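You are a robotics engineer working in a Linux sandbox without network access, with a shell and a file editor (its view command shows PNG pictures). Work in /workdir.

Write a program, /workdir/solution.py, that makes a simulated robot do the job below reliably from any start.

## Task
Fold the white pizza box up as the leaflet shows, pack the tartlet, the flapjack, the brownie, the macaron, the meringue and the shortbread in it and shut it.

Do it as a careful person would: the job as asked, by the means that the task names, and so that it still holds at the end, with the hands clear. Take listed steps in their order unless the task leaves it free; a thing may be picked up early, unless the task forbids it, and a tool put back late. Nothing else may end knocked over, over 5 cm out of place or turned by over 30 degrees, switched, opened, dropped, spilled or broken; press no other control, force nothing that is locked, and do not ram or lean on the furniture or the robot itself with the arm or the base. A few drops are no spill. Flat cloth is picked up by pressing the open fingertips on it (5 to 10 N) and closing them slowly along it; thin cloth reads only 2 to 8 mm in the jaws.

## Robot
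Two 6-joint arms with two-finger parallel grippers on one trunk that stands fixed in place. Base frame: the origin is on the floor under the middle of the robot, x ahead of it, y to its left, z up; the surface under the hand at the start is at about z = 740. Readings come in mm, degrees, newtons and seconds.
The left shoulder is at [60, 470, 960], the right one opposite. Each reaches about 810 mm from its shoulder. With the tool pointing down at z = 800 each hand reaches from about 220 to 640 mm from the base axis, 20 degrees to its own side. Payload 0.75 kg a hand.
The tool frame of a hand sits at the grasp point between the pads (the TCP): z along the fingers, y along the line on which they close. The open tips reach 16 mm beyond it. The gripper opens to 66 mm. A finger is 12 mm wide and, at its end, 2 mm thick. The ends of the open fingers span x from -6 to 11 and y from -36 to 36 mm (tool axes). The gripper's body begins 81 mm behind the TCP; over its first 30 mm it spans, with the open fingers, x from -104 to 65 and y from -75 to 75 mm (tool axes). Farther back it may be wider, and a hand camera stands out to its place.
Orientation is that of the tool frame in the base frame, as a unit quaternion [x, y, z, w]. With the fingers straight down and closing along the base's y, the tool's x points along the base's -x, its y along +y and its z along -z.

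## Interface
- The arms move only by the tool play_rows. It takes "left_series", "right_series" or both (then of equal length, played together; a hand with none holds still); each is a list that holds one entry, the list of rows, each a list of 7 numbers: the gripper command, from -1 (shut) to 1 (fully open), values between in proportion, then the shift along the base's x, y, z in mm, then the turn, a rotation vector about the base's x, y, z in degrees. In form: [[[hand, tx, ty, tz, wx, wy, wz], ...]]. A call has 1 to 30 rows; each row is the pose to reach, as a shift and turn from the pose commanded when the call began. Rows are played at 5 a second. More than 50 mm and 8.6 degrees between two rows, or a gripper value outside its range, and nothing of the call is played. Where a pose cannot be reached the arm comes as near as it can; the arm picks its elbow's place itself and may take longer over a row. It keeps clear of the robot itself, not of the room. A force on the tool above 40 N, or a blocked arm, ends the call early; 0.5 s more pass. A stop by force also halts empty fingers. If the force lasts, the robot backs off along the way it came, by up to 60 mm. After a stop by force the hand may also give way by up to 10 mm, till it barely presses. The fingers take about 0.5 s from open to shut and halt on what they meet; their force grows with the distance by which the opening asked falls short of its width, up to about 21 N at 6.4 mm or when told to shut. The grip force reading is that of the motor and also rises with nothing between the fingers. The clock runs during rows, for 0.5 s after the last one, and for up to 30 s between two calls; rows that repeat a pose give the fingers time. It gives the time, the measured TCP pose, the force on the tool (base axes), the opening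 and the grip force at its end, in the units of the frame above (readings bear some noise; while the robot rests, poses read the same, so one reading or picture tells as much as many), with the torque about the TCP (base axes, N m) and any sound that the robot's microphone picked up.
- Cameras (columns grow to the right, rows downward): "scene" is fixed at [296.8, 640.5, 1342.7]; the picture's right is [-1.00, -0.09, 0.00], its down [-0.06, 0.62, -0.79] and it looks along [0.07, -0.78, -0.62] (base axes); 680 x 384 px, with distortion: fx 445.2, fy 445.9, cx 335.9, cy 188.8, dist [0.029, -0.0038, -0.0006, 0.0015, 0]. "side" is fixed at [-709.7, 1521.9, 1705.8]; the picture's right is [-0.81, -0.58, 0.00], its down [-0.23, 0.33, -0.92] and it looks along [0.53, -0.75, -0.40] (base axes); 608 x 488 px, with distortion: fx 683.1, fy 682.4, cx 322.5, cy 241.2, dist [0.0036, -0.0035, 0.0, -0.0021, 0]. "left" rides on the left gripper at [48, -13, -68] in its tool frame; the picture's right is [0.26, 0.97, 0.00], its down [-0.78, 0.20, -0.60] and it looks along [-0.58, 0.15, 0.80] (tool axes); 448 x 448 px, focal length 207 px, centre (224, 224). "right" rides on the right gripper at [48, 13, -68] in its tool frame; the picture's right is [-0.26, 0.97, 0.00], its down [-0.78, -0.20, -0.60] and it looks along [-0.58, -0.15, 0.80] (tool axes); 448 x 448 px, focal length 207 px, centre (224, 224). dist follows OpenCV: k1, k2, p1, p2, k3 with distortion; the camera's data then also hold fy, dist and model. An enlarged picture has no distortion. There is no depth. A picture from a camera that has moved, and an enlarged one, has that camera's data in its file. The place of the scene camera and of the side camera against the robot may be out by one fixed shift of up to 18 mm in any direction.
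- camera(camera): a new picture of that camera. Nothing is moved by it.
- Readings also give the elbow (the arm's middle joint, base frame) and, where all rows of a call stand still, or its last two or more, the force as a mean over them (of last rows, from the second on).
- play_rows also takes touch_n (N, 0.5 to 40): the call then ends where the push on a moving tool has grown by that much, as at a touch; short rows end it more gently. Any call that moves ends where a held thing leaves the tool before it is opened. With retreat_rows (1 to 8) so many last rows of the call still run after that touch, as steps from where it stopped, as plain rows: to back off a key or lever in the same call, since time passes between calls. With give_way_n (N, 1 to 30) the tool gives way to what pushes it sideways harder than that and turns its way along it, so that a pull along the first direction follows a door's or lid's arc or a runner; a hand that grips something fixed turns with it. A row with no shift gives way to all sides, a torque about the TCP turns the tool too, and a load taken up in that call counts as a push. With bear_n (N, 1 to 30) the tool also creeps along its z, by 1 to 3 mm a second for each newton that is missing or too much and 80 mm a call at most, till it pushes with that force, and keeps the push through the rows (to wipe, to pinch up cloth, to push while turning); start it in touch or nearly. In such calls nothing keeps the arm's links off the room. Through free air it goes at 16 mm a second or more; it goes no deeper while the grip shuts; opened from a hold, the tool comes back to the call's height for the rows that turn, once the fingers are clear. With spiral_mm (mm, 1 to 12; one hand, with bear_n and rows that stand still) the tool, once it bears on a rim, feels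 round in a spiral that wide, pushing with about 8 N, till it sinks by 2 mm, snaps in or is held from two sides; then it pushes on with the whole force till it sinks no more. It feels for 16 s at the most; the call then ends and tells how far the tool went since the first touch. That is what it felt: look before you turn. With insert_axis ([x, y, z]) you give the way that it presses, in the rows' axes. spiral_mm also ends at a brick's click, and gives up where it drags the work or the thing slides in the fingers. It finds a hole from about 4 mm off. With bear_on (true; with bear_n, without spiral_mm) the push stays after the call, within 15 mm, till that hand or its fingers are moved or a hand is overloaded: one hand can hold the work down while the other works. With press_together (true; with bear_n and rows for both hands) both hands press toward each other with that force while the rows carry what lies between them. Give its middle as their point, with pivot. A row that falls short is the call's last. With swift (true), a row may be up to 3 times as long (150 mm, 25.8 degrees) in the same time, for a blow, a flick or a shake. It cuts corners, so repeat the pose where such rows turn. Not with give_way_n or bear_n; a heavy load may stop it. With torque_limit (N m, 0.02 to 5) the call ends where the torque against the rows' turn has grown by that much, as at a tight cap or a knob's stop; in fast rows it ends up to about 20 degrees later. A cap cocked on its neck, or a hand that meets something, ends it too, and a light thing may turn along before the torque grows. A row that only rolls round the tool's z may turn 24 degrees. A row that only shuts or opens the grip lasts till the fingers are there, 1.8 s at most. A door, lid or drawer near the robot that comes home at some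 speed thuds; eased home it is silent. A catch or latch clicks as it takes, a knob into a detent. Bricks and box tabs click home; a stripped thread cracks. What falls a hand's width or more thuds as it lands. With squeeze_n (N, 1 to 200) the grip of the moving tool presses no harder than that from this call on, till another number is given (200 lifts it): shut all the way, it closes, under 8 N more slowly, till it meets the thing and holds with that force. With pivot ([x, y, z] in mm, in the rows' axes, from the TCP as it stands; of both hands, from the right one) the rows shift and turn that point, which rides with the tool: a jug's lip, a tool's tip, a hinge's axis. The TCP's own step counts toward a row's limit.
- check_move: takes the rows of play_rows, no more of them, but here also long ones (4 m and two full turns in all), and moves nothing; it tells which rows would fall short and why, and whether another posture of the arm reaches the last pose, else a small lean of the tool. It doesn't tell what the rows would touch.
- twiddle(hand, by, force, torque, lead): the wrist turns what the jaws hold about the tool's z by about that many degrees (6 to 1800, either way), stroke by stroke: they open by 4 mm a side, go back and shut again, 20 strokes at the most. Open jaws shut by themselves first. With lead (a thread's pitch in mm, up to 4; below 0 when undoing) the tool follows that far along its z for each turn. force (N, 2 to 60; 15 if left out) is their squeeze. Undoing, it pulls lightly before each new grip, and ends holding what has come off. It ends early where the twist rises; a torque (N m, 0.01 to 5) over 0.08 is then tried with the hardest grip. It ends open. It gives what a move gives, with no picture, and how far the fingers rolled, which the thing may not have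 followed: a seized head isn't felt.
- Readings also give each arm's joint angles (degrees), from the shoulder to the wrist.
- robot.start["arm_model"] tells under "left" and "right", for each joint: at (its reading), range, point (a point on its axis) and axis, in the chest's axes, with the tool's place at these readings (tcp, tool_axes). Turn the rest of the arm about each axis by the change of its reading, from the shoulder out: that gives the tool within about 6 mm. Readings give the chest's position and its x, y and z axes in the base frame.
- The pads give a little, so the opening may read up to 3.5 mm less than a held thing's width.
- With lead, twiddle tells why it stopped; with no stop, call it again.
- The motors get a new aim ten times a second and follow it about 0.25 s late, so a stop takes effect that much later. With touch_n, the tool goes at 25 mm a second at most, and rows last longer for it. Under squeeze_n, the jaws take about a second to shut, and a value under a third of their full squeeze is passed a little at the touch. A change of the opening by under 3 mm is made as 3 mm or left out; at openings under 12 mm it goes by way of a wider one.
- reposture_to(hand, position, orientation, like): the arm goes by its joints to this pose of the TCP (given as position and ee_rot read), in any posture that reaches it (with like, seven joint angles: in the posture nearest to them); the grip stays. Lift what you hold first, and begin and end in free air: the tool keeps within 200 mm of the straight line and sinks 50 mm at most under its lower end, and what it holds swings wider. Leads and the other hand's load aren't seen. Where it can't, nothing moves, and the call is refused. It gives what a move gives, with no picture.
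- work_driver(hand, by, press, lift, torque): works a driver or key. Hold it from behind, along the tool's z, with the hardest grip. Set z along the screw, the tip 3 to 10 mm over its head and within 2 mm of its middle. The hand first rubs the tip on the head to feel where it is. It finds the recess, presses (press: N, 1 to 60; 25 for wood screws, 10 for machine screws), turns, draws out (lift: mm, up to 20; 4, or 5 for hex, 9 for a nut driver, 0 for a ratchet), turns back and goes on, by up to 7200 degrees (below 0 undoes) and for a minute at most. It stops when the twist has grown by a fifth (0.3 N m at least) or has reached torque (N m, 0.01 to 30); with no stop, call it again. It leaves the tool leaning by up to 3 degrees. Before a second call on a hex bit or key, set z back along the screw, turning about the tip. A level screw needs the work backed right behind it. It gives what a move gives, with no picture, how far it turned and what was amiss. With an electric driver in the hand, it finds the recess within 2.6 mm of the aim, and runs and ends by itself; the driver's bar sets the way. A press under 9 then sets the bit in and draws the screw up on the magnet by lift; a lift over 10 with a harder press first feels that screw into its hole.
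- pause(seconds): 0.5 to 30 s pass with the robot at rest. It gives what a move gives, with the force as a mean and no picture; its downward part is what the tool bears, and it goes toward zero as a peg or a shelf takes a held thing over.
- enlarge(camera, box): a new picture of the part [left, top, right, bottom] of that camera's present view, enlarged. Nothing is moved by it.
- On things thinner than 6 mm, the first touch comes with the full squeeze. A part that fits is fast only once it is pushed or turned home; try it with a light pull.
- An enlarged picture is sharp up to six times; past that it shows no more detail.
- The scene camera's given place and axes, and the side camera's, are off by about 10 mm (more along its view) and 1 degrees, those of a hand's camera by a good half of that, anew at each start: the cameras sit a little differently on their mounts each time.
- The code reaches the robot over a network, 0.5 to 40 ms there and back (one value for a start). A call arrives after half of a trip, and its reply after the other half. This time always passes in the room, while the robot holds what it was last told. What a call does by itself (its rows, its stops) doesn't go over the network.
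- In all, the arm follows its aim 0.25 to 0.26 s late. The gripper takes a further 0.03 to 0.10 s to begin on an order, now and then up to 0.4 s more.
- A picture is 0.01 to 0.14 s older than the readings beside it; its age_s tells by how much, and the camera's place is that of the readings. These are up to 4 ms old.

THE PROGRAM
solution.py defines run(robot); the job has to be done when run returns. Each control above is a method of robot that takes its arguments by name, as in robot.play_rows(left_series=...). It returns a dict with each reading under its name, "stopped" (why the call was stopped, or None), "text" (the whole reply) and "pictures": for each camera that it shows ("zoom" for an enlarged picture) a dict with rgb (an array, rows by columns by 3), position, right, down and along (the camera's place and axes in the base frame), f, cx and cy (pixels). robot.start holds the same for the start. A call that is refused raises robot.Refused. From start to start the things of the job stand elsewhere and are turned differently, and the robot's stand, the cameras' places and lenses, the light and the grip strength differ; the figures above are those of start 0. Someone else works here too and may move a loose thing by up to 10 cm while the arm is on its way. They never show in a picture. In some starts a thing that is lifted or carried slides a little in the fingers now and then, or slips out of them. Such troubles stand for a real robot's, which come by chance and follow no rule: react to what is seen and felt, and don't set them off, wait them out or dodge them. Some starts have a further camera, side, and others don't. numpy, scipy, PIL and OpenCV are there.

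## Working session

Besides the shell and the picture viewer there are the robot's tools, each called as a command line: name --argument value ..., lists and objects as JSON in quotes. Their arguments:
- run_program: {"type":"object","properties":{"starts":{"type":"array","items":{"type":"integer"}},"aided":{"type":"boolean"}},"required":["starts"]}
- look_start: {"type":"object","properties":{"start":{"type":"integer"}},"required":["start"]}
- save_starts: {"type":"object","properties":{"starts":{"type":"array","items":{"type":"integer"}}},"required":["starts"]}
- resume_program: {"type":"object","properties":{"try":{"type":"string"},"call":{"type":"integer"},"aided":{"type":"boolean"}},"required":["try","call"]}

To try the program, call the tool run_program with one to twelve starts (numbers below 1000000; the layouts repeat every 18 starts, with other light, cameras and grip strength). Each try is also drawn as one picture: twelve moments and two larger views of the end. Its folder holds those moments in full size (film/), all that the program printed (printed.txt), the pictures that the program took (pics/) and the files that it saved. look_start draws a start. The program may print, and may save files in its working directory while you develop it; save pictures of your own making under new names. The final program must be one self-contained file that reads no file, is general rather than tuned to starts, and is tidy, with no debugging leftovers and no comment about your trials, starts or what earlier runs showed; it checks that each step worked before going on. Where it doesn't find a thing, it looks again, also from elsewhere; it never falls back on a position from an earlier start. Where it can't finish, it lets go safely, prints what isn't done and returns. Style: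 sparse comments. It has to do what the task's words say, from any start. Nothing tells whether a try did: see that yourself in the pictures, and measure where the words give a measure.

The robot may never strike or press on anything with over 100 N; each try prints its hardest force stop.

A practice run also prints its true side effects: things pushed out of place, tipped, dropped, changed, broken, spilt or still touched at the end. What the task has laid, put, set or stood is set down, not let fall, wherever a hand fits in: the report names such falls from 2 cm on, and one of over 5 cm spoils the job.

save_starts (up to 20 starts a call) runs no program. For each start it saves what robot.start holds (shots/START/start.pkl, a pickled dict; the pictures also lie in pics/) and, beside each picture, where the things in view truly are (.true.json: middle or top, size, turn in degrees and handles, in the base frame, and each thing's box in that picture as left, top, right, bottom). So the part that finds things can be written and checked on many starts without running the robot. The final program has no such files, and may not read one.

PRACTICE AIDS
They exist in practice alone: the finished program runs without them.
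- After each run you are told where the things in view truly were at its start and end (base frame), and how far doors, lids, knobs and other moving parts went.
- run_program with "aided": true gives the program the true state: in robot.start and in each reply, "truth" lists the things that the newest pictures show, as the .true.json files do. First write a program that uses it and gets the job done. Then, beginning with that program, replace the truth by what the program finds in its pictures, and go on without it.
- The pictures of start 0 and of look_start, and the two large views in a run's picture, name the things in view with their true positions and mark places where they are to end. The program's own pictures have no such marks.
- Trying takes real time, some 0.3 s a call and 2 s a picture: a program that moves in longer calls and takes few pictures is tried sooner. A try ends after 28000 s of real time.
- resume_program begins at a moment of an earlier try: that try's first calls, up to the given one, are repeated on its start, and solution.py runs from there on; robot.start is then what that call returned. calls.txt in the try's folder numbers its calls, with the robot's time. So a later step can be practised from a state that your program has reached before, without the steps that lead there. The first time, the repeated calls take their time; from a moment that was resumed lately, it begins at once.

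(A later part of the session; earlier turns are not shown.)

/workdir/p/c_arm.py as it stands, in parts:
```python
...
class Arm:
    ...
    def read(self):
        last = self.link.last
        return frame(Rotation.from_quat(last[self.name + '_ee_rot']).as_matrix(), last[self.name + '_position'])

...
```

```bash
cd /workdir; sed -n '/fold and latch/,$p' runs/088_start0/log.txt | cut -c1-210
```

```text
#389 541s == fold and latch the front wall
#390 542s MOVE [ 410. -224.  177.] -> [ 350. -140.  162.] grip [103. -55.  30.]
#401 557s see l 351 -140 162 d1 0.83/262* nfea 72(68)
#434 612s   lift  
#440 618s see l 351 -142 162 d2 0.89/235* nwa 91(89) nfea 71(68) fwa 84(84) ffea 68(66) front -0(-0) inner 3(0)?
#461 650s   lift  
#467 656s see l 349 -144 162 d3 0.87/220* nwa 83(77) nfea 69(69) fwa 75(75) ffea 67(66) front 36(36) rim 14(3) inner -11(1)?
#488 684s STOP stopped in row 1 (right hand): the force on the tool passed its limit at 45 N (the reading
#500 696s BLIND l 350 -150 162 d6 0.70/190* nwa 80(89)? nfea 70(87)? fwa 86(86) ffea 70(84)? front 52(52) inner 63(61)?
#503 702s BLIND l 350 -147 162 d4 0.71/356* nwa 89(89) nfea 72(87)? fwa 85(86) ffea 70(84)? front 56(52) rim 41(35) inner 54(61)?
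#506 708s BLIND l 350 -147 162 d4 0.60/316* nwa 89(89) nfea 70(87)? fwa 86(86) ffea 70(84)? front 56(52) rim 39(35)? inner 61(61)?
#509 714s see l 349 -150 162 d6 0.81/420* nwa 89(89) nfea 73(87)? fwa 85(86) ffea 70(84)? front 52(52) rim 46(35)? inner 52(61)?
#512 718s BLIND l 350 -149 162 d1 0.72/196* nfea 73(87)? ffea 70(84)? rim 50(35)? inner 43(61)?
#515 721s see l 350 -149 162 d1 0.76/366* nfea 73(87)? ffea 70(84)? rim 48(35)? inner 47(61)?
#518 725s BLIND l 349 -150 162 d2 0.70/210* nfea 73(87)? ffea 70(84)? rim 51(35)? inner 43(61)?
#521 728s see l 350 -149 162 d0 0.77/369* nfea 76(87)? ffea 70(84)? rim 49(35) inner 46(61)?
#524 732s BLIND l 350 -150 162 d1 0.72/200* nfea 76(87)? ffea 70(84)? rim 52(35)? inner 41(61)?
#527 736s see l 350 -148 162 d0 0.76/372* nfea 78(87)? ffea 70(84)? rim 49(35) inner 45(61)
#530 740s BLIND l 350 -149 162 d1 0.72/203* nfea 78(87)? ffea 70(84)? rim 49(35) inner 44(61)
#533 744s see l 349 -149 162 d0 0.75/371* nfea 78(87)? ffea 70(84)? rim 49(35) inner 45(61)
#536 748s BLIND l 350 -149 162 d1 0.68/206* nfea 78(87)? ffea 70(84)? rim 50(35) inner 45(61)
#539 752s see l 349 -149 162 d0 0.76/376* nfea 78(87)? ffea 70(84)? rim 50(35) inner 45(61)
#542 755s BLIND l 350 -149 162 d1 0.71/207* nfea 78(87)? ffea 70(84)? rim 50(35) inner 44(61)
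#545 759s see l 349 -149 162 d0 0.77/376* nfea 81(87)? ffea 70(84)? rim 50(35) inner 45(61)
#548 763s BLIND l 350 -149 162 d1 0.71/200* nfea 81(87)? ffea 70(84)? rim 51(35)? inner 42(61)?
#551 767s see l 349 -149 162 d0 0.76/365* nfea 81(87)? ffea 70(84)? rim 50(35) inner 45(61)
#569 789s   roll_over  (array([11.5,  9.1]), array([-3.7, -2.9]))
#581 803s ['heard: click, click']
#585 809s   latch  True
#589 813s BLIND l 348 -148 163 d1 0.56/219* nwa 87(89)? nfea 84(90) fwa 89(89) ffea 86(90) front 101(90)? inner 111(100)
#592 819s see l 348 -150 163 d2 0.77/286* nwa 88(89) nfea 86(90) fwa 88(89) ffea 81(90) front 90(90) inner 109(100)
#592 819s == crease the wings and the flap
#597 828s see r 347 -147 163 d3 0.91/112 nfea 86(90) ffea 81(90) inner 109(100)
#608 846s see r 349 -143 163 d5 0.86/105 nfea 86(90) ffea 81(90) fbea 87(86) inner 109(100)
#608 846s MOVE [ 349. -143.  163.] -> [ 420.  -140.   162.8] grip [103.   0.  30.]
#618 860s see r 417 -140 162 d3 0.88/233 nfea 86(90) ffea 81(90) inner 109(100)
#629 879s see r 419 -138 161 d3 0.91/241 nwa 84(89) nfea 86(90) nbea 86(83) ffea 81(90) inner 109(100)
#632 883s see r 419 -136 161 d1 0.82/275* nwa 84(89) nfea 86(90) nbea 86(83) ffea 81(90) inner 109(100)
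#636 888s   feel far wing level 0.7 skew 0.2
#645 899s   bite far wing tilt 15 w 6.4 x -23.2 extra 8
#650 905s see r 426 -139 162 d8 0.88/289 nwa 84(89) nfea 86(90) nbea 86(83) ffea 81(90) inner 109(100) fwi 12(0)?
#657 915s   bite far wing tilt 23 w 0.0 x -22.5 extra 4
#662 922s see r 432 -141 162 d7 0.86/294 nwa 84(89) nfea 86(90) nbea 86(83) ffea 81(90) inner 109(100) fwi 6(0)?
#669 932s   bite far wing tilt 23 w 0.0 x -18.5 extra 2
#674 939s see r 439 -144 162 d7 0.86/287 nwa 84(89) nfea 86(90) nbea 86(83) ffea 81(90) inner 109(100) fwi 7(0)?
#681 949s   bite far wing tilt 23 w 0.0 x -16.7 extra 3
#686 956s see r 445 -146 162 d6 0.91/249* nwa 84(89)? nfea 86(90)? nbea 86(83)? ffea 78(90)? inner 99(100)? fwi 8(0)?
#693 966s   bite far wing tilt 23 w 0.0 x -17.5 extra 4
#698 973s see r 450 -148 163 d6 0.93/264 nwa 84(89) nfea 86(90) nbea 86(83) ffea 78(90) inner 99(100) fwi 5(0)?
#709 986s   bite far wing tilt 15 w 21.1 x -29.1 extra 3
#714 993s see r 449 -147 162 d2 0.94/266 nwa 84(89) nfea 86(90) nbea 86(83) ffea 78(90) fwi 11(2)?
#721 1003s   bite far wing tilt 23 w 0.6 x -14.4 extra 9
#726 1010s see r 455 -148 161 d6 0.93/249 nwa 84(89) nfea 86(90) nbea 86(83) ffea 78(90) fwi 12(6)?
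#735 1024s   bite far wing tilt 48 w 36.2 x -20.9 extra 4
#740 1031s see r 453 -143 159 d6 0.89/236 nwa 84(89) nfea 86(90) nbea 86(83) ffea 78(90) fwi 31(28)
#750 1046s   bite far wing tilt 48 w 2.9 x -14.1 extra 2
#755 1053s see r 452 -142 158 d2 0.92/227 nwa 84(89) nfea 86(90) nbea 86(83) ffea 78(90) fwi 71(69)
#766 1073s   overbend far wing top 168 168
#769 1076s see r 451 -141 158 d1 0.85/278 nwa 84(89) nfea 86(90) nbea 86(83) ffea 78(90) fwi 98(98)
#772 1079s see r 453 -142 158 d2 0.93/87 nwa 84(89) nfea 86(90) nbea 86(83) ffea 78(90)
#777 1084s   feel flap level 0.4 skew 0.3
#790 1101s   bite flap tilt 25 w 0.0 x 1.1 extra 13
#795 1108s see r 456 -135 158 d8 0.94/105 nwa 84(89) nfea 86(90) nbea 86(83) ffea 78(90) flap 8(9)?
#805 1122s   bite flap tilt 38 w 36.8 x -8.1 extra 1
#810 1129s see r 459 -124 158 d11 0.95/94 nwa 84(89) nfea 86(90) nbea 86(82) ffea 78(90) flap 18(20)?
#820 1143s   bite flap tilt 38 w 34.2 x -7.9 extra 3
#825 1150s see r 464 -116 158 d9 0.95/75 nwa 84(89) nfea 86(90) nbea 86(82) ffea 78(90) flap 29(30)
#834 1164s   bite flap tilt 38 w 2.6 x -0.9 extra 0
#839 1172s see r 464 -117 158 d1 0.92/74 nwa 84(89) nfea 86(90) nbea 86(82) ffea 78(90) flap 65(68)
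#849 1190s   overbend flap top 128 128
#852 1192s see r 464 -116 158 d1 0.92/70 nwa 84(89) nfea 86(90) nbea 86(82) ffea 78(90) flap 70(74)
#862 1210s   overbend flap top 135 135
#865 1213s see r 464 -116 158 d1 0.92/72 nwa 84(89) nfea 86(90) nbea 86(82) ffea 78(90) flap 78(81)
#865 1213s MOVE [ 464. -116.  158.] -> [ 440. -100.  180.] grip [103.   0.  30.]
#875 1227s see r 441 -105 178 d6 0.87/349* nfea 86(90)? ffea 72(90)? fbea 89(86) front 95(90)
#879 1233s   feel near wing level 0.5 skew -0.0
#888 1243s   bite near wing tilt 15 w 18.9 x -4.9 extra 13
#893 1249s see r 442 -106 178 d1 0.89/401 nfea 86(90) ffea 72(90) fbea 89(86) front 94(90) nwi 4(1)?
#907 1268s   bite near wing tilt 25 w 45.4 x -14.5 extra 5
#912 1274s see r 445 -105 179 d3 0.87/392 nfea 86(90) ffea 72(90) front 95(90) nwi 16(15)
#921 1289s   bite near wing tilt 48 w 35.8 x -14.3 extra 4
#926 1296s see r 450 -104 180 d5 0.88/380 nfea 86(90) ffea 72(90) front 94(90) nwi 33(32)
#936 1310s   bite near wing tilt 48 w 9.3 x -4.9 extra 4
#941 1317s see r 450 -105 180 d2 0.83/366* nfea 86(90) ffea 72(90) front 94(90) nwi 67(66)
#949 1334s STOP stopped in row 5 (right hand): the held thing left the tool; the commanded pose is now the
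#956 1342s see r 463 -102 181 d13 0.87/439 nfea 86(90) ffea 72(90) front 94(90) nwi 95(95)
#956 1342s == raise the back wall and the lid
#960 1346s see r 462 -102 181 d1 0.89/110* nfea 86(90)? ffea 72(90)? front 94(90)? flap 92(81)
#973 1372s   lift_by_flap  
#976 1375s see r 463 -102 181 d1 0.85/302* nfea 86(90)? ffea 71(90)? inner 97(101)? back 12(-0)? lid -5(6)?
#984 1402s   push_upright  
#991 1413s BLIND l 464 -104 181 d2 0.52/361* nfea 86(90) ffea 71(90) inner 97(101) nwi 98(95) back 33(-0)? lid 6(12)?
#994 1417s BLIND l 463 -104 181 d1 0.56/268* nfea 86(90) ffea 71(90) inner 97(101) back 40(-0)? lid 11(12)?
#997 1422s BLIND l 464 -105 181 d2 0.53/302* nfea 86(90) ffea 72(90) inner 98(101) back 38(-0)? lid -1(12)?
#1000 1428s see l 464 -103 181 d1 0.75/308* nfea 81(90) ffea 81(90) rim 60(78)? inner 110(101)? back 38(-0) lid 13(12)?
#1000 1428s == pack the pastries
#1001 1430s MOVE [ 464. -103.  181.] -> [340.  -50.  181.3] grip [103.   0.  30.]
#1014 1452s BLIND l 341 -47 181 d3 0.42/328* nfea 82(90) ffea 81(90) rim 60(78) inner 110(101) back 36(38) lid 14(12)
#1017 1456s BLIND l 339 -46 181 d5 0.62/248* nfea 81(90) ffea 83(90) front 104(90) rim 59(78)? inner 130(101)? flap 84(81)? back 39(38)? lid 11(12)?
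#1020 1459s BLIND l 340 -47 181 d3 0.57/226* nfea 84(90) ffea 81(90) front 94(90) rim 59(78)? inner 129(101)? flap 85(81)? back 37(38)? lid 15(12)?
#1023 1464s see l 340 -49 181 d1 0.71/297* nfea 78(90) ffea 78(90) rim 61(78)? inner 115(101)? nwi 100(95)? back 36(38)? lid 13(12)?
#1026 1469s BLIND l 340 -47 181 d2 0.41/320* nfea 78(90) ffea 79(90) rim 61(78) inner 115(101) nwi 99(95) back 37(38) lid 14(12)
#1029 1473s BLIND l 339 -47 181 d2 0.59/249* nfea 81(90) ffea 81(90) front 103(90) rim 62(78)? inner 128(101)? nwi 100(95)? back 37(38)? lid 13(12)?
#1032 1476s BLIND l 341 -47 181 d2 0.59/225* nfea 84(90) ffea 80(90) front 102(90) rim 62(78)? inner 128(101)? back 37(38)? lid 13(12)?
#1035 1481s see l 340 -48 181 d0 0.73/301* nfea 78(90) ffea 79(90) rim 62(78) inner 116(101) nwi 99(95) back 36(38) lid 15(12)?
#1038 1486s BLIND l 341 -47 181 d1 0.39/320* nfea 79(90) ffea 79(90) rim 62(78) inner 116(101) nwi 100(95) lid 14(12)
#1041 1489s BLIND l 340 -47 181 d2 0.62/252* nfea 80(90) ffea 80(90) front 95(90) rim 61(78)? inner 127(101)? nwi 99(95)? lid 12(12)?
#1044 1493s BLIND l 341 -47 181 d2 0.57/216* nfea 84(90) ffea 77(90) front 103(90) rim 62(78)? inner 128(101)? flap 87(81)? lid 15(12)?
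#1047 1498s see l 340 -48 181 d1 0.73/292* nfea 79(90) ffea 79(90) rim 61(78) inner 115(101) nwi 100(95) lid 15(12)
#1050 1502s BLIND l 340 -47 181 d1 0.42/315* nfea 79(90) ffea 79(90) rim 61(78) inner 115(101) nwi 99(95) lid 15(12)
#1053 1506s BLIND l 340 -48 181 d0 0.58/251* nfea 78(90) ffea 80(90) front 108(90)? rim 63(78)? inner 129(101)? nwi 100(95)? lid 13(12)?
#1056 1510s BLIND l 341 -47 181 d2 0.61/218* nfea 84(90) ffea 79(90) front 93(90) rim 61(78)? inner 127(101)? flap 84(81)? lid 16(12)?
#1059 1515s see l 339 -48 181 d1 0.73/287* nfea 79(90) ffea 79(90) rim 61(78) inner 115(101) nwi 100(95) lid 16(12)
#1062 1519s BLIND l 341 -47 181 d2 0.40/319* nfea 79(90) ffea 79(90) rim 61(78) inner 115(101) nwi 100(95) lid 16(12)
#1065 1523s BLIND l 340 -47 181 d1 0.64/247* nfea 78(90) ffea 81(90) front 109(90)? rim 62(78)? inner 131(101)? fwi 102(98)? flap 87(81)? nwi 100(95)? lid 14(12)?
#1068 1527s BLIND l 340 -47 181 d2 0.59/218* nfea 84(90) ffea 79(90) front 102(90) rim 61(78)? inner 128(101)? flap 87(81)? nwi 98(95)? lid 16(12)?
#1071 1532s see l 340 -48 181 d0 0.72/295* nfea 79(90) ffea 79(90) rim 58(78)? inner 118(101)? nwi 99(95)? lid 17(12)?
#1074 1536s BLIND l 341 -47 181 d2 0.40/322* nfea 80(90) ffea 79(90) rim 58(78) inner 118(101) nwi 99(95) lid 16(12)
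#1077 1540s BLIND l 339 -46 181 d2 0.59/255* nfea 81(90) ffea 82(90) front 103(90) rim 58(78)? inner 131(101)? fwi 101(98)? flap 86(81)? nwi 99(95)? lid 14(12)?
#1080 1543s BLIND l 341 -47 181 d2 0.59/221* nfea 84(90) ffea 79(90) front 107(90) rim 59(78)? inner 132(101)? flap 86(81)? lid 18(12)?
#1083 1548s see l 340 -47 181 d1 0.77/275* nfea 81(90) ffea 80(90) rim 62(78)? inner 113(101)? back 35(38)? lid 19(12)?
#1086 1552s BLIND l 341 -47 181 d2 0.41/324* nfea 81(90) ffea 80(90) rim 62(78) inner 113(101) back 34(38) lid 18(12)
#1089 1556s BLIND l 340 -47 181 d0 0.64/223* nfea 80(90) ffea 80(90) rim 62(78) inner 113(101) back 35(38) lid 17(12)
#1092 1560s BLIND l 341 -47 181 d1 0.59/222* nfea 84(90) ffea 77(90) front 102(90) rim 62(78)? inner 128(101)? back 34(38)? lid 18(12)?
#1095 1564s see l 340 -48 181 d1 0.74/295* nfea 83(90) nbea 80(84) ffea 79(90) rim 63(78)? inner 114(101)? nwi 100(95)? back 33(38)? lid 18(12)?
#1103 1575s   take tartlet True l w48.6 pick [445.5 242.5 744.  -30.   15.    0. ] true [ 435.  247.  754. -114.]
#1107 1582s see l 340 -48 181 d1 0.62/64* nfea 83(90)? nbea 80(84)? ffea 79(90)? rim 63(78)? inner 114(101)? nwi 100(95)? back 34(38)? lid 17(12)?
#1114 1590s   set_down tartlet put [385.  -65.  742.8 -73.7  15.    0. ]
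#1122 1599s   take flapjack True l w31.4 pick [405. 171. 744. -30.  15.   0.] true [395. 175. 753. -30.]
#1126 1606s BLIND l 340 -48 181 d0 0.00/0* nfea 83(90) nbea 80(84) ffea 79(90) rim 63(78) inner 114(101) nwi 100(95) back 34(38) lid 17(12)
#1133 1613s   set_down flapjack put [320.2 -99.2 742.8 -89.1  15.    0. ]
#1142 1624s   take brownie True l w42.2 pick [519.5 202.5 744.  -24.    0.    0. ] true [ 511.  207.  754. -122.]
#1146 1630s see l 339 -48 181 d1 0.62/75* nfea 83(90)? nbea 88(84)? ffea 81(90)? front 85(90)? rim 60(78)? inner 116(101)? back 35(38)? lid 18(12)?
#1152 1638s   set_down brownie put [294.5   8.4 742.8 -89.1   0.    0. ]
#1158 1646s   take macaron True l w41.3 pick [479.5 130.  744.  -45.    0.    0. ] true [ 472.  135.  755. -111.]
#1162 1652s see l 341 -48 181 d2 0.63/64* nfea 83(90) nbea 88(84) ffea 81(90) front 85(90) rim 60(78) inner 116(101) back 34(38) lid 18(12)
#1168 1659s   set_down macaron put [379.9   7.5 742.8 -88.6   0.    0. ]
#1177 1670s   take meringue False l w65.9 pick [596.5 160.  744.  -30.   15.    0. ] true [556. 168. 754. -21.]
#1181 1673s   locate meringue [564.8 160.8   0. ]
#1189 1682s   take meringue True l w42.2 pick [566.5 162.5 744.  -30.    5.    0. ] true [556. 169. 755. -21.]
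#1193 1689s BLIND l 342 -46 182 d2 0.57/66* nfea 83(90)? nbea 92(84)? ffea 81(90)? front 85(90)? rim 60(78)? inner 116(101)? nwi 104(95)? back 33(38)? lid 19(12)?
#1200 1698s   set_down meringue put [ 292.7  -42.4  742.8 -104.     5.     0. ]
#1208 1707s   take shortbread True l w25.6 pick [556.5  88.5 744.  -32.   15.    0. ] true [547.  94. 752. -31.]
#1212 1714s see l 341 -46 181 d1 0.62/28* nfea 83(90)? nbea 88(84)? ffea 81(90)? front 85(90)? rim 60(78)? inner 114(101)? back 35(38)? lid 17(12)?
#1219 1722s   set_down shortbread put [343.5 -29.6 742.8 -89.    5.    0. ]
#1225 1727s   check_packed  {'sh': ([-3, -17, -270], [-5.0, 7.0, 11.0, -89.0]), 'ta': ([-44, 18, -181], [-8.0, 5.0, 12.0, -158.0]), 'fl': ([22, 51, -89], [-7.0, 5.0, 12.0, -89.0]), 'br': ([45, -55, -185], [-7.0
#1225 1727s == shut the lid
#1229 1731s BLIND l 340 -47 181 d1 0.42/281* nfea 83(90) nbea 88(84) ffea 82(90) front 86(90) rim 60(78) inner 114(101) back 34(38) lid 17(12)
#1232 1734s BLIND l 341 -48 181 d1 0.61/256* nfea 80(90) nbea 88(84)? ffea 81(90) front 94(90) rim 60(78)? inner 129(101)?
#1235 1738s BLIND l 341 -47 181 d1 0.59/225* nwa 85(89) nfea 84(90) ffea 81(90) front 98(90) rim 60(78)? inner 129(101)? flap 86(81)? back 35(38)? lid 18(12)?
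#1238 1743s see l 340 -46 181 d1 0.77/256* nfea 82(90) ffea 82(90) fbea 83(86) rim 62(78)? inner 112(101)? back 35(38)? lid 18(12)?
#1241 1748s BLIND l 341 -47 181 d2 0.40/328* nfea 82(90) ffea 82(90) fbea 83(86) rim 62(78) inner 112(101) back 34(38) lid 17(12)
#1244 1752s BLIND l 339 -47 181 d2 0.59/255* nfea 82(90) ffea 82(90) fbea 83(86) rim 62(78) inner 112(101) back 34(38) lid 17(12)
#1247 1755s BLIND l 342 -47 181 d2 0.57/217* nwa 85(89) nfea 84(90) ffea 80(90) front 107(90) rim 62(78)? inner 129(101)? back 33(38)? lid 18(12)?
< truncated lines 156-159 >
...l 342 -47 181 d2 0.54/216* nwa 86(89) nfea 84(90) ffea 79(90) front 107(90) rim 62(78)? inner 129(101)? back 33(38)? lid 18(12)?
#1262 1778s see l 340 -46 181 d0 0.76/274* nfea 82(90) ffea 82(90) fbea 82(86) rim 61(78)? inner 113(101)? nwi 98(95) back 34(38)? lid 18(12)?
#1265 1782s BLIND l 342 -47 181 d2 0.39/328* nfea 82(90) ffea 82(90) fbea 82(86) rim 61(78) inner 113(101) nwi 98(95) back 34(38) lid 18(12)
#1268 1786s BLIND l 340 -47 181 d1 0.64/251* nfea 82(90) ffea 81(90) fbea 83(86) rim 61(78) inner 113(101) nwi 98(95) back 34(38) lid 18(12)
#1271 1790s BLIND l 341 -47 181 d2 0.57/222* nfea 84(90) ffea 81(90) front 102(90) rim 62(78)? inner 128(101)? flap 84(81)? back 33(38)? lid 20(12)?
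#1274 1795s see l 340 -45 181 d1 0.78/269* nfea 82(90) ffea 82(90) fbea 82(86) rim 61(78) inner 113(101) nwi 98(95) back 34(38) lid 18(12)
#1277 1800s BLIND l 342 -48 181 d3 0.41/333* nfea 82(90) ffea 82(90) fbea 82(86) rim 61(78) inner 113(101) nwi 98(95) back 34(38) lid 18(12)
#1280 1803s BLIND l 339 -47 181 d2 0.58/262* nfea 82(90) ffea 82(90) fbea 82(86) rim 61(78) inner 113(101) nwi 98(95) back 34(38) lid 17(12)
#1283 1807s BLIND l 341 -47 181 d2 0.55/224* nfea 84(90) ffea 79(90) front 107(90) rim 61(78)? inner 130(101)? back 34(38)? lid 19(12)?
#1286 1812s see l 340 -46 181 d1 0.79/271* nfea 81(90) ffea 81(90) rim 61(78)? inner 114(101)? nwi 100(95)? back 32(38)? lid 17(12)?
#1289 1817s BLIND l 343 -48 181 d3 0.38/331* nfea 82(90) ffea 81(90) rim 61(78) inner 114(101) nwi 100(95) back 32(38) lid 17(12)
#1292 1821s BLIND l 339 -47 181 d1 0.60/236* nfea 81(90) ffea 81(90) rim 61(78) inner 114(101) nwi 100(95) back 33(38) lid 18(12)
#1295 1825s BLIND l 342 -47 181 d2 0.56/220* nfea 84(90) ffea 80(90) front 102(90) rim 60(78)? inner 130(101)? back 33(38)? lid 18(12)?
#1298 1830s see l 340 -46 181 d0 0.75/267* nfea 81(90) ffea 81(90) fbea 83(86) rim 54(78)? inner 120(101)? nwi 102(95)? back 26(38)? lid 17(12)?
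#1301 1834s BLIND l 342 -48 181 d3 0.51/334* nfea 82(90) ffea 82(90) fbea 83(86) rim 54(78) inner 120(101) nwi 102(95) back 25(38) lid 15(12)
#1304 1838s BLIND l 343 -47 181 d3 0.66/238* nwa 85(89) nfea 80(90) ffea 79(90) fbea 83(86)? front 102(90) rim 54(78)? inner 136(101)? fwi 112(98)? flap 95(81)? nwi 102(95)? back 27(38)? lid 15(12)?
#1307 1842s BLIND l 342 -47 181 d2 0.67/234* nwa 85(89) nfea 84(90) ffea 81(90) front 93(90) rim 53(78)? inner 134(101)? flap 91(81)? nwi 108(95)? back 25(38)? lid 16(12)?
#1310 1847s see l 340 -46 181 d0 0.78/259* nfea 82(90) ffea 82(90) fbea 82(86) rim 49(78)? inner 123(101)? nwi 100(95)? back 31(38)? lid 18(12)?
#1322 1869s BLIND l 341 -48 181 d2 0.61/177* fbea 82(86)? rim 50(78)? inner 123(101)? flap 83(81)? lid 59(61)?
#1325 1872s BLIND l 341 -47 181 d2 0.52/223* nfea 86(90)? nbea 82(90)? fwa 84(89) fbea 82(90)? rim 49(78)? inner 123(101)? fwi 94(98)? flap 77(81)? nwi 105(95) lid 57(61)?
#1336 1887s BLIND l 343 -46 182 d3 0.43/265* nfea 82(90) nbea 82(89) ffea 82(90) fbea 83(89) rim 49(78) inner 123(101) flap 92(81)? nwi 100(95) back 96(78) lid 82(32)
#1339 1892s BLIND l 340 -46 182 d1 0.54/238* nfea 81(90) nbea 82(89) ffea 82(90) fbea 83(89) rim 49(78) inner 123(101) flap 87(81)? nwi 100(95) back 48(78)? lid 25(32)?
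#1342 1898s BLIND l 342 -44 182 d2 0.55/214* nfea 85(90) nbea 84(89) ffea 82(90) fbea 85(89) front 102(90) rim 50(78)? inner 139(101)? flap 63(81)? back 59(78)? lid 43(32)?
#1346 1905s see l 336 -43 182 d5 0.81/260* nfea 82(90) nbea 83(89) ffea 82(90) fbea 83(89) rim 49(78) inner 123(101) flap 78(81)? nwi 101(95) back 49(78)? lid 26(32)?
#1349 1912s BLIND l 342 -43 181 d6 0.36/299* nbea 82(89)? ffea 86(90)? front 97(90) rim 50(78)? inner 144(101)? fwi 102(98)? flap 90(81)? nwi 101(95)? back 50(78)? lid 25(32)?
#1352 1915s BLIND l 336 -46 182 d2 0.59/349* nwa 105(89) nfea 82(90) nbea 83(89)? fwa 82(89) ffea 81(90) front 98(90)? rim 49(78)? inner 140(101)? flap 84(81) nwi 101(95)? back 48(78)? lid 28(32)?
#1355 1919s BLIND l 337 -45 181 d2 0.59/200* nfea 84(90) nbea 81(89) fwa 83(89) ffea 80(90) front 102(90) rim 49(78)? inner 140(101)? flap 86(81)? nwi 103(95)? back 48(78)? lid 26(32)?
#1358 1925s see l 336 -43 182 d0 0.78/243* nfea 82(90) nbea 83(89) fwa 85(89) ffea 83(90) fbea 84(89) front 93(90) rim 49(78) inner 123(101) flap 78(81)? nwi 100(95) back 48(78) lid 29(32)?
#1361 1929s BLIND l 340 -46 181 d5 0.47/326* nfea 83(90) nbea 83(89) fwa 86(89) ffea 82(90) fbea 84(89) front 93(90) rim 49(78) inner 123(101) flap 106(81) nwi 100(95) back 46(78) lid 28(32)
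#1364 1933s BLIND l 341 -46 182 d5 0.61/258* nfea 83(90) nbea 83(89) ffea 82(90) fbea 84(89) front 93(90) rim 49(78) inner 123(101) flap 95(81) nwi 100(95) back 46(78) lid 27(32)
#1367 1937s BLIND l 338 -45 181 d2 0.58/200* nfea 84(90) nbea 82(89)? fwa 84(89) ffea 81(90) front 99(90)? rim 48(78)? inner 140(101)? flap 83(81)? nwi 106(95)? back 48(78)? lid 29(32)?
#1370 1942s see l 337 -43 182 d1 0.79/238* nfea 83(90) nbea 83(89) fwa 85(89) ffea 83(90) fbea 84(89) front 93(90) rim 49(78) inner 123(101) flap 78(81)? nwi 100(95) back 47(78) lid 30(32)
#1373 1947s BLIND l 340 -46 182 d5 0.48/328* nfea 83(90) nbea 83(89) fwa 85(89) ffea 83(90) fbea 84(89) rim 49(78) inner 123(101) flap 106(81) nwi 100(95) back 46(78) lid 28(32)
#1376 1950s BLIND l 341 -46 182 d5 0.60/261* nfea 83(90) nbea 83(89) ffea 82(90) fbea 84(89) front 93(90) rim 49(78) inner 123(101) flap 95(81) nwi 100(95) back 46(78) lid 27(32)
#1379 1954s BLIND l 338 -45 181 d2 0.61/210* nfea 83(90) nbea 83(89) fwa 84(89) ffea 80(90) front 95(90) rim 48(78)? inner 140(101)? flap 83(81)? nwi 103(95)? back 45(78)? lid 31(32)?
#1382 1959s see l 341 -44 182 d4 0.75/295* nfea 81(90) nbea 84(89) ffea 81(90) fbea 85(89) rim 47(78)? inner 126(101)? flap 78(81)? back 43(78)? lid 31(32)?
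#1385 1964s BLIND l 342 -45 181 d1 0.50/317* nfea 81(90) nbea 84(89) ffea 81(90) fbea 85(89) rim 47(78) inner 126(101) flap 104(81) back 42(78) lid 30(32)
#1388 1968s BLIND l 341 -46 182 d1 0.62/232* nfea 81(90) nbea 84(89) ffea 80(90) fbea 85(89) rim 47(78) inner 126(101) flap 95(81) back 43(78) lid 31(32)
#1391 1972s BLIND l 342 -45 181 d1 0.59/224* nfea 84(90) nbea 85(89)? ffea 80(90) front 93(90) rim 43(78)? inner 143(101)? flap 83(81)? nwi 99(95)? back 45(78)? lid 32(32)?
#1394 1976s see l 341 -45 182 d0 0.75/280* nfea 81(90) nbea 84(89) ffea 81(90) fbea 85(89) rim 47(78) inner 126(101) flap 78(81)? back 44(78) lid 32(32)
#1397 1981s BLIND l 342 -45 181 d2 0.43/316* nfea 81(90) nbea 84(89) ffea 81(90) fbea 85(89) rim 47(78) inner 126(101) flap 107(81) back 44(78)
#1400 1985s BLIND l 340 -46 182 d1 0.61/240* nfea 81(90) nbea 84(89) ffea 81(90) fbea 85(89) rim 47(78) inner 126(101) flap 95(81) back 43(78)
#1403 1989s BLIND l 342 -44 182 d1 0.56/166* nfea 84(90) nbea 84(89)? ffea 75(90)? fbea 85(89)? rim 39(78)? inner 130(101)? flap 81(81)? nwi 101(95)? back 46(78)?
#1406 1994s see l 341 -45 182 d0 0.76/289* nfea 81(90) nbea 84(89) ffea 81(90) fbea 85(89) rim 47(78) inner 126(101) flap 78(81)? back 44(78)
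#1409 1998s BLIND l 342 -41 181 d4 0.45/354* nbea 82(89)? fbea 82(89)? front 99(90) rim 46(78)? inner 146(101)? flap 104(81)? nwi 107(95) back 41(78)?
#1412 2002s BLIND l 341 -46 181 d1 0.62/269* nfea 79(90) nbea 84(89)? ffea 80(90) front 85(90) rim 42(78)? inner 124(101)? fwi 101(98)? flap 94(81)? back 44(78)?
#1415 2006s BLIND l 342 -44 182 d1 0.58/167* nfea 83(90) nbea 85(89)? ffea 82(90)? rim 39(78)? inner 129(101)? flap 81(81)? nwi 100(95)? back 45(78)?
#1418 2011s see l 341 -44 182 d0 0.75/280* nfea 81(90) nbea 84(89) ffea 81(90) fbea 85(89) rim 47(78) inner 126(101) flap 78(81)? back 44(78)
#1421 2015s BLIND l 343 -45 181 d2 0.50/320* nfea 82(90) nbea 84(89) ffea 81(90) fbea 85(89) rim 47(78) inner 126(101) flap 105(81) back 43(78)
#1424 2019s BLIND l 340 -46 182 d2 0.57/257* nfea 81(90) nbea 84(89) ffea 81(90) fbea 85(89) rim 47(78) inner 126(101) flap 95(81) back 43(78)
#1427 2023s BLIND l 342 -44 181 d1 0.62/210* nfea 84(90) nbea 85(89)? ffea 80(90) front 96(90) rim 46(78)? inner 141(101)? flap 82(81)? nwi 101(95)? back 45(78)?
#1430 2028s see l 341 -44 182 d0 0.74/276* nfea 81(90) nbea 84(89) ffea 81(90) fbea 84(89) rim 47(78) inner 126(101) flap 78(81)? back 44(78)
#1442 2048s BLIND l 342 -45 182 d2 0.59/180* nbea 84(89)? fbea 84(89)? rim 47(78)? inner 126(101)? flap 78(81)? lid 59(61)?
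#1445 2051s BLIND l 342 -44 182 d1 0.52/230* nbea 84(90)? fwa 85(89) fbea 84(90)? front 94(90) rim 47(78)? inner 126(101)? fwi 94(98)? flap 77(81)? nwi 105(95) lid 58(61)?
#1456 2065s BLIND l 343 -44 182 d2 0.44/268* nfea 81(90) nbea 84(88) ffea 81(90) fbea 84(88) rim 47(78) inner 126(101) flap 92(81)? back 97(78) lid 81(32)
#1459 2071s BLIND l 342 -43 182 d2 0.59/194* nfea 80(90) nbea 84(88)? ffea 79(90) rim 47(78)? inner 126(101)? flap 83(81) back 97(78) lid 82(32)
#1462 2076s BLIND l 342 -43 182 d2 0.59/213* nfea 85(90) nbea 85(88) ffea 78(90) front 102(90) rim 46(78)? inner 143(101)? flap 67(81)? back 53(78)? lid 41(32)?
#1466 2084s see l 337 -42 182 d5 0.76/262* nfea 82(90) nbea 84(88) ffea 81(90) fbea 85(88) rim 47(78) inner 126(101) flap 78(81)? back 54(78)? lid 31(32)?
#1469 2090s BLIND l 342 -42 182 d5 0.45/267* nfea 86(90)? nbea 84(88)? rim 47(78)? inner 146(101)? fwi 108(98)? flap 98(81)? nwi 105(95)? back 52(78)? lid 32(32)?
#1472 2094s BLIND l 342 -43 182 d6 0.53/254* nfea 82(90) nbea 84(88) ffea 81(90) fbea 85(88) rim 47(78) inner 126(101) flap 90(81)? back 53(78)? lid 18(32)?
#1475 2098s BLIND l 338 -43 182 d1 0.59/195* nfea 84(90) nbea 82(88) fwa 83(89) ffea 80(90) front 102(90) rim 47(78)? inner 141(101)? flap 72(81)? back 54(78)? lid 33(32)?
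#1478 2104s see l 338 -42 182 d2 0.74/238* nfea 82(90) nbea 84(88) ffea 82(90) fbea 85(88) rim 47(78) inner 126(101) flap 78(81)? nwi 98(95) back 51(78)? lid 24(32)?
#1481 2108s BLIND l 342 -44 182 d4 0.41/335* nfea 82(90) nbea 84(88) ffea 82(90) rim 47(78) inner 126(101) flap 86(81)? nwi 98(95) back 50(78) lid 20(32)?
#1484 2112s BLIND l 342 -44 182 d4 0.53/273* nfea 82(90) nbea 84(88) ffea 81(90) fbea 85(88) rim 47(78) inner 126(101) flap 100(81) nwi 98(95) back 51(78) lid 20(32)?
#1487 2117s BLIND l 340 -43 182 d2 0.58/208* nfea 84(90) nbea 84(88) ffea 81(90) front 102(90) rim 46(78)? inner 143(101)? flap 76(81)? nwi 104(95)? back 52(78)? lid 24(32)?
#1490 2122s see l 341 -42 182 d3 0.77/289* nfea 82(90) nbea 83(88) ffea 81(90) fbea 84(88) rim 45(78)? inner 127(101)? flap 78(81)? back 52(78)? lid 19(32)?
#1493 2126s BLIND l 345 -43 182 d4 0.41/384* nwa 85(89) nfea 81(90) fwa 92(89) ffea 85(90) fbea 81(88)? front 106(90) rim 45(78)? inner 127(101)? fwi 105(98)? flap 83(81)? nwi 104(95) back 54(78)? lid 18(32)?
#1496 2130s BLIND l 341 -42 182 d0 0.54/249* nfea 81(90) nbea 83(88)? ffea 81(90) front 94(90)? rim 44(78)? inner 142(101)? fwi 105(98)? flap 88(81)? back 53(78)? lid 23(32)?
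#1499 2134s BLIND l 344 -43 182 d3 0.61/212* nwa 85(89) nfea 84(90) ffea 81(90) fbea 85(88) front 102(90) rim 44(78)? inner 144(101)? flap 88(81)? nwi 103(95)? back 56(78)? lid 21(32)?
#1502 2139s see l 341 -42 182 d0 0.75/280* nfea 82(90) nbea 83(88) ffea 81(90) fbea 83(88) rim 45(78)? inner 128(101)? flap 78(81)? back 54(78)? lid 16(32)?
#1505 2144s BLIND l 343 -43 181 d2 0.43/331* nfea 82(90) nbea 83(88) ffea 82(90) fbea 83(88) rim 45(78) inner 128(101) flap 85(81)? back 54(78) lid 14(32)?
#1508 2148s BLIND l 341 -44 182 d2 0.64/262* nfea 81(90) nbea 83(88)? ffea 80(90) front 85(90) rim 40(78)? inner 125(101)? fwi 104(98)? flap 88(81)? back 54(78)? lid 21(32)?
#1511 2152s BLIND l 343 -43 182 d2 0.58/214* nwa 86(89)? nfea 84(90) ffea 76(90)? front 101(90) rim 45(78)? inner 143(101)? flap 73(81)? back 53(78)? lid 18(32)?
#1514 2157s see l 341 -42 182 d0 0.76/286* nfea 82(90) nbea 83(88) ffea 82(90) fbea 84(88) rim 45(78) inner 128(101) flap 78(81)? back 54(78) lid 16(32)?
#1517 2162s BLIND l 342 -43 182 d2 0.42/330* nfea 82(90) nbea 83(88) ffea 82(90) fbea 84(88) rim 45(78) inner 128(101) flap 86(81) back 53(78) lid 15(32)
#1520 2165s BLIND l 341 -44 182 d2 0.53/256* nfea 82(90) nbea 83(88) ffea 81(90) fbea 84(88) rim 45(78) inner 128(101) flap 91(81) back 54(78) lid 16(32)
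#1523 2169s BLIND l 344 -43 182 d3 0.58/214* nwa 85(89) nfea 84(90) ffea 81(90) fbea 84(88) front 101(90) rim 45(78)? inner 143(101)? flap 78(81)? nwi 98(95)? back 54(78)? lid 18(32)?
#1526 2174s see l 337 -41 182 d4 0.80/230* nfea 82(90) nbea 84(88) ffea 82(90) fbea 84(88) rim 45(78) inner 127(101) flap 78(81)? nwi 98(95) back 55(78) lid 21(32)
#1529 2179s BLIND l 341 -44 181 d4 0.40/337* nfea 83(90) nbea 84(88) ffea 82(90) fbea 85(88) rim 45(78) inner 127(101) flap 89(81)? nwi 99(95) back 53(78) lid 19(32)
#1532 2182s BLIND l 336 -43 182 d2 0.58/323* nwa 106(89) nfea 82(90) nbea 84(88)? fwa 82(89) ffea 81(90) front 86(90) rim 42(78)? inner 125(101)? flap 90(81)? nwi 98(95)? back 56(78)? lid 20(32)?
#1535 2186s BLIND l 339 -43 182 d2 0.61/209* nfea 84(90) nbea 83(88) fwa 85(89) ffea 81(90) front 102(90) rim 44(78)? inner 144(101)? flap 76(81)? nwi 105(95)? back 54(78)? lid 21(32)?
#1538 2191s see l 341 -42 182 d3 0.76/303* nfea 81(90) nbea 84(88) ffea 81(90) fbea 85(88) rim 45(78)? inner 128(101)? flap 78(81)? back 53(78)? lid 21(32)?
#1541 2196s BLIND l 342 -41 182 d1 0.47/251* nfea 95(90)? nbea 81(88)? rim 44(78)? inner 147(101)? fwi 102(98)? flap 90(81)? nwi 102(95)? back 54(78)? lid 21(32)?
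#1544 2200s BLIND l 341 -43 182 d1 0.54/255* nfea 81(90) nbea 84(88)? ffea 80(90) front 94(90) rim 44(78)? inner 143(101)? fwi 105(98)? flap 88(81)? back 53(78)? lid 23(32)?
#1547 2204s BLIND l 343 -43 182 d2 0.69/224* nfea 83(90) ffea 77(90)? rim 35(78)? inner 133(101)? flap 76(81)? nwi 103(95)? back 54(78)? lid 23(32)?
#1550 2209s see l 341 -43 182 d1 0.74/287* nfea 81(90) nbea 85(88) ffea 80(90) fbea 84(88) rim 44(78)? inner 130(101)? flap 78(81)? nwi 100(95) back 43(78)? lid 23(32)?
#1562 2229s BLIND l 344 -43 182 d2 0.55/202* nbea 85(88)? fwa 85(89) fbea 84(88)? front 94(90) rim 46(78)? inner 132(101)? flap 78(81)? back 92(89)? lid 58(63)?
#1565 2233s BLIND l 343 -43 182 d2 0.54/222* nfea 85(90) nbea 85(90)? fwa 84(89) fbea 84(90)? rim 44(78)? inner 130(101)? fwi 92(98)? flap 79(81)? nwi 106(94) lid 58(62)?
#1576 2247s BLIND l 344 -42 182 d2 0.44/263* nfea 81(90) nbea 85(88) ffea 81(90) fbea 84(88) rim 44(78) inner 130(101) flap 92(81)? nwi 100(94) back 97(77) lid 81(32)
#1579 2253s BLIND l 342 -42 182 d1 0.59/168* nfea 80(90) nbea 85(88) ffea 80(90) fbea 85(88) rim 44(78) inner 130(101) flap 84(81)? nwi 100(94) back 97(77)? lid 82(32)?
#1582 2258s BLIND l 343 -40 182 d2 0.57/160* nfea 81(90) nbea 84(88) ffea 81(90) fbea 85(88) rim 44(78) inner 130(101) flap 64(81)? nwi 100(94) back 58(77)? lid 38(32)?
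#1586 2266s see l 337 -41 182 d4 0.83/203* nfea 81(90) nbea 85(88) ffea 81(90) fbea 84(88) rim 44(78) inner 130(101) flap 66(81)? nwi 100(94) back 95(77) lid 82(32)
#1588 2272s end {'nfea': 89.6, 'nwa': 88.7, 'front': 89.6, 'rim': 77.5, 'inner': 101.4, 'nbea': 88.5, 'ffea': 89.6, 'back': 77.2, 'lid': 32.5, 'fbea': 88.5, 'nwi': 94.5, 'fwa': 88.7, 'fwi': 98.0, 'flap': 80.6}
```

View /workdir/runs/088_start0/film.png

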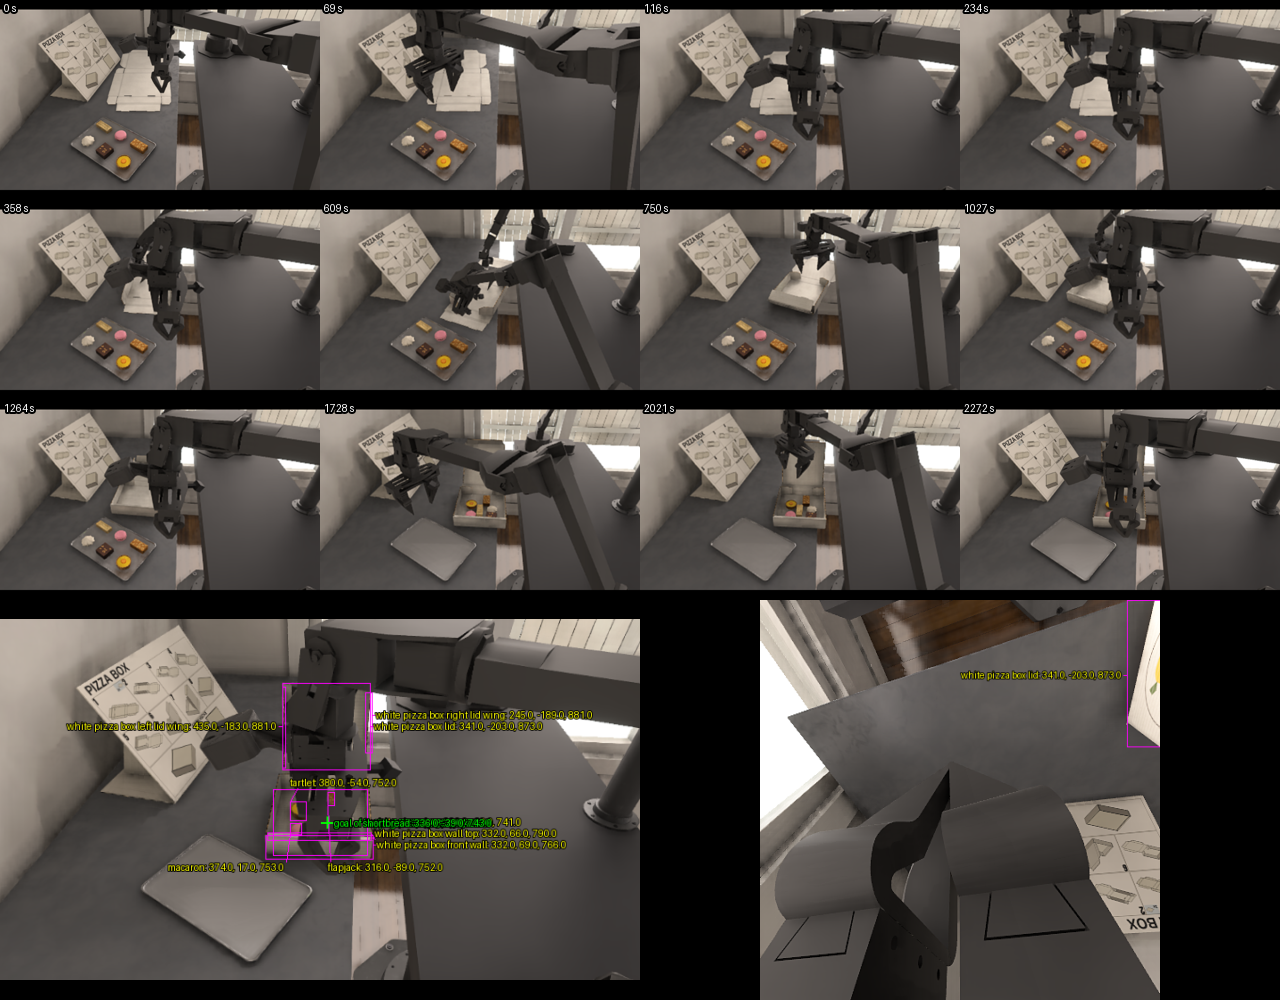

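```bash
cd /workdir && cat > lg.py <<'E'
"""python3 lg.py RUN from-regex [to-regex] [-s]: the log in short; -s keeps sightings (truth only)"""
import sys,re
a=[x for x in sys.argv[1:] if x[0]!='-']; L=open(f'/workdir/runs/{a[0]}/log.txt').read().split('\n')
i=next((k for k,l in enumerate(L) if re.search(a[1],l)),len(L)) if len(a)>1 else 0
j=next((k for k,l in enumerate(L) if k>i and re.search(a[2],l)),len(L)) if len(a)>2 else len(L)
n=0
for l in L[i:j]:
    if not l.startswith('#'): continue
    w=l.split()
    if len(w)>2 and w[2] in('see','BLIND') and '-a' not in sys.argv:
        n+=1
        if n>1 or '-s' not in sys.argv: continue
    else: n=0
    print(re.sub(' +',' ',l)[:150])
E
for s in 1 4 13 17; do echo S$s; python3 lg.py 088_start$s 'fold and latch' -s | head -16| cut -c1-130; done
```

```text
S1
#358 505s == fold and latch the front wall
#359 507s MOVE [ 420. -209. 172.] -> [ 320. -200. 168.] grip [-103. 0. 30.]
#370 523s see l 323 -201 168 d4 0.84/293
#388 547s STOP stopped in row 9 (right hand): the force on the tool passed its limit at 42 N (the reading
#399 559s see l 323 -201 168 d0 0.87/286* fwa 86(86) ffea 67(66) nwa 85(85) nfea 69(67) front -1(0) inner 9(-0)?
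#426 600s lift 
#432 606s see l 323 -202 168 d0 0.86/236* fwa 76(75) ffea 67(66) nwa 78(76) nfea 68(67) front 34(34) rim 14(1) inner -14(1)?
#432 606s MOVE [ 323. -202. 168.] -> [ 370. -130. 168.3] grip [ 0. -10. 2.8]
#443 623s see l 371 -125 169 d5 0.87/240 rim 10(1) inner -6(1)
#460 645s STOP stopped in row 2 (left hand): the force on the tool passed its limit at 40 N (the readings
#471 657s BLIND l 368 -136 170 d11 0.76/176* fwa 79(80) ffea 70(80)? nwa 77(80)? nfea 70(80)? front 57(53) rim 40(21) inner 64(28)
#498 697s roll_over (array([25.1, 14.4]), array([-14.6, -18. ]))
#499 698s STOP stopped in row 3 (left hand): the held thing left the tool; the commanded pose is now the 
#500 699s STOP stopped in row 3 (left hand): the held thing left the tool; the commanded pose is now the 
#513 713s see l 369 -145 170 d4 0.77/183* fwa 84(85) ffea 70(84)? nwa 80(85)? nfea 70(84)? nbea 69(66) front 55(53) rim 40(16) inn
#528 733s STOP stopped in row 2 (left hand): the held thing left the tool; the commanded pose is now the 
S4
#396 548s == fold and latch the front wall
#397 550s MOVE [ 366. -256. 180.] -> [ 290. -240. 180.1] grip [ 0. -10. 2.8]
#407 564s see l 292 -237 181 d4 0.86/224
#428 594s lift 
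#434 600s see l 292 -238 181 d1 0.82/195* nwa 83(76) nfea 68(68) fwa 70(70) ffea 67(66) front 37(36) rim 15(9) inner 9(19)?
#434 600s MOVE [ 292. -238. 181.] -> [ 370. -150. 181.5] grip [ 0. -10. 2.8]
#445 618s see l 371 -150 181 d1 0.84/182* nwa 82(76) rim 14(9) inner 10(19)
#466 646s roll_over (array([8.5, 2.6]), array([-12.1, -9.5]))
#482 666s latch False
#486 670s BLIND l 369 -152 181 d4 0.71/176* nwa 82(87)? nfea 70(84)? fwa 76(78) ffea 70(78)? front 54(51) rim 40(34) inner 62(70)?
#523 722s STOP stopped in row 2 (left hand): the held thing left the tool; the commanded pose is now the 
#524 723s STOP stopped in row 1 (left hand): the held thing left the tool; the commanded pose is now the 
#537 736s BLIND l 370 -163 181 d7 0.70/155* nwa 85(87)? nfea 70(84)? fwa 78(78) ffea 70(78)? front 53(51) rim 40(34) inner 64(70)?
#540 741s MOVE [ 370. -166. 182.] -> [ 360. -150. 174.] grip [-103. 0. 30.]
#553 762s BLIND l 362 -148 175 d3 0.72/177* nfea 78(84)? ffea 72(77)? front 53(49) rim 44(34)? inner 60(70)?
#606 827s STOP stopped in row 2 (left hand): the held thing left the tool; the commanded pose is now the 
S13
#351 502s == fold and latch the front wall
#352 503s MOVE [ 395. -348. 180.] -> [ 320. -210. 186.] grip [-103. 0. 30.]
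#363 520s see l 318 -213 187 d3 0.91/241
#384 551s lift 
#390 556s see l 318 -214 187 d1 0.87/208* fwa 75(74) ffea 67(66) nwa 81(76) nfea 69(68) front 34(34) inner 4(6)?
#390 556s MOVE [ 318. -214. 187.] -> [ 360. -140. 168.] grip [103. -55. 30.]
#403 576s see l 319 -215 187 d88 0.86/166* nwa 80(76) inner 3(6)
#403 576s MOVE [ 319. -215. 187.] -> [ 360. -140. 168.] grip [103. -55. 30.]
#416 596s see l 319 -216 187 d88 0.84/136* nwa 80(76) inner 3(6)
#416 596s MOVE [ 319. -216. 187.] -> [ 360. -140. 168.] grip [103. -55. 30.]
#429 616s see l 319 -215 187 d88 0.87/168* nwa 79(76) inner 2(6)
#429 616s MOVE [ 319. -215. 187.] -> [ 360. -140. 168.] grip [103. -55. 30.]
#442 636s see l 319 -216 187 d88 0.83/147* nwa 79(76) inner 2(6)
#466 666s roll_over (array([ 5.9, 16.6]), array([ 8.4, -9.8]))
#482 685s latch False
#486 690s BLIND l 346 -297 190 d87 0.39/113* fwa 74(73)? ffea 71(66) nwa 82(75)? nfea 73(68) front 101(30)? rim 80(12) inner 115(6
S17
#424 570s == fold and latch the front wall
#429 575s see l 371 -189 163 d2 0.91/223
#429 575s MOVE [ 371. -189. 163.] -> [ 350. -140. 162.9] grip [103. -55. 30.]
#440 592s see l 348 -142 162 d3 0.89/225
#467 632s lift 
#473 639s see l 348 -142 162 d1 0.86/200* nwa 84(77) nfea 71(71) fwa 75(74) ffea 67(66) front 34(36) rim 14(1) inner -10(1)?
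#494 665s roll_over (array([14.3, 10.7]), array([ -7.3, -11.5]))
#510 685s latch False
#514 689s see l 346 -142 162 d2 0.78/158* nwa 84(86)? nfea 70(84)? fwa 83(84) ffea 70(82)? front 55(51)? rim 40(48) inner 64(58)?
#518 697s STOP stopped in row 2 (right hand): the force on the tool passed its limit at 40 N (the reading
#529 709s BLIND l 347 -146 162 d4 0.74/183* nwa 87(86) nfea 70(84)? fwa 84(84) ffea 70(82)? front 51(51) rim 40(48) inner 68(58)?
#553 742s STOP stopped in row 1 (left hand): the held thing left the tool; the commanded pose is now the 
#566 756s see l 346 -150 162 d3 0.79/156* nwa 81(86)? nfea 70(84)? nbea 75(66)? fwa 83(84) ffea 70(82)? front 53(51)? rim 41(48)? 
#584 779s roll_over (array([12.9, 9.2]), array([-3.4, -2.1]))
#600 800s latch False
#604 805s see l 349 -142 161 d8 0.81/158* nwa 81(86)? nfea 70(84)? nbea 75(66) fwa 82(84) ffea 70(82)? front 54(50) rim 40(47) inn
```

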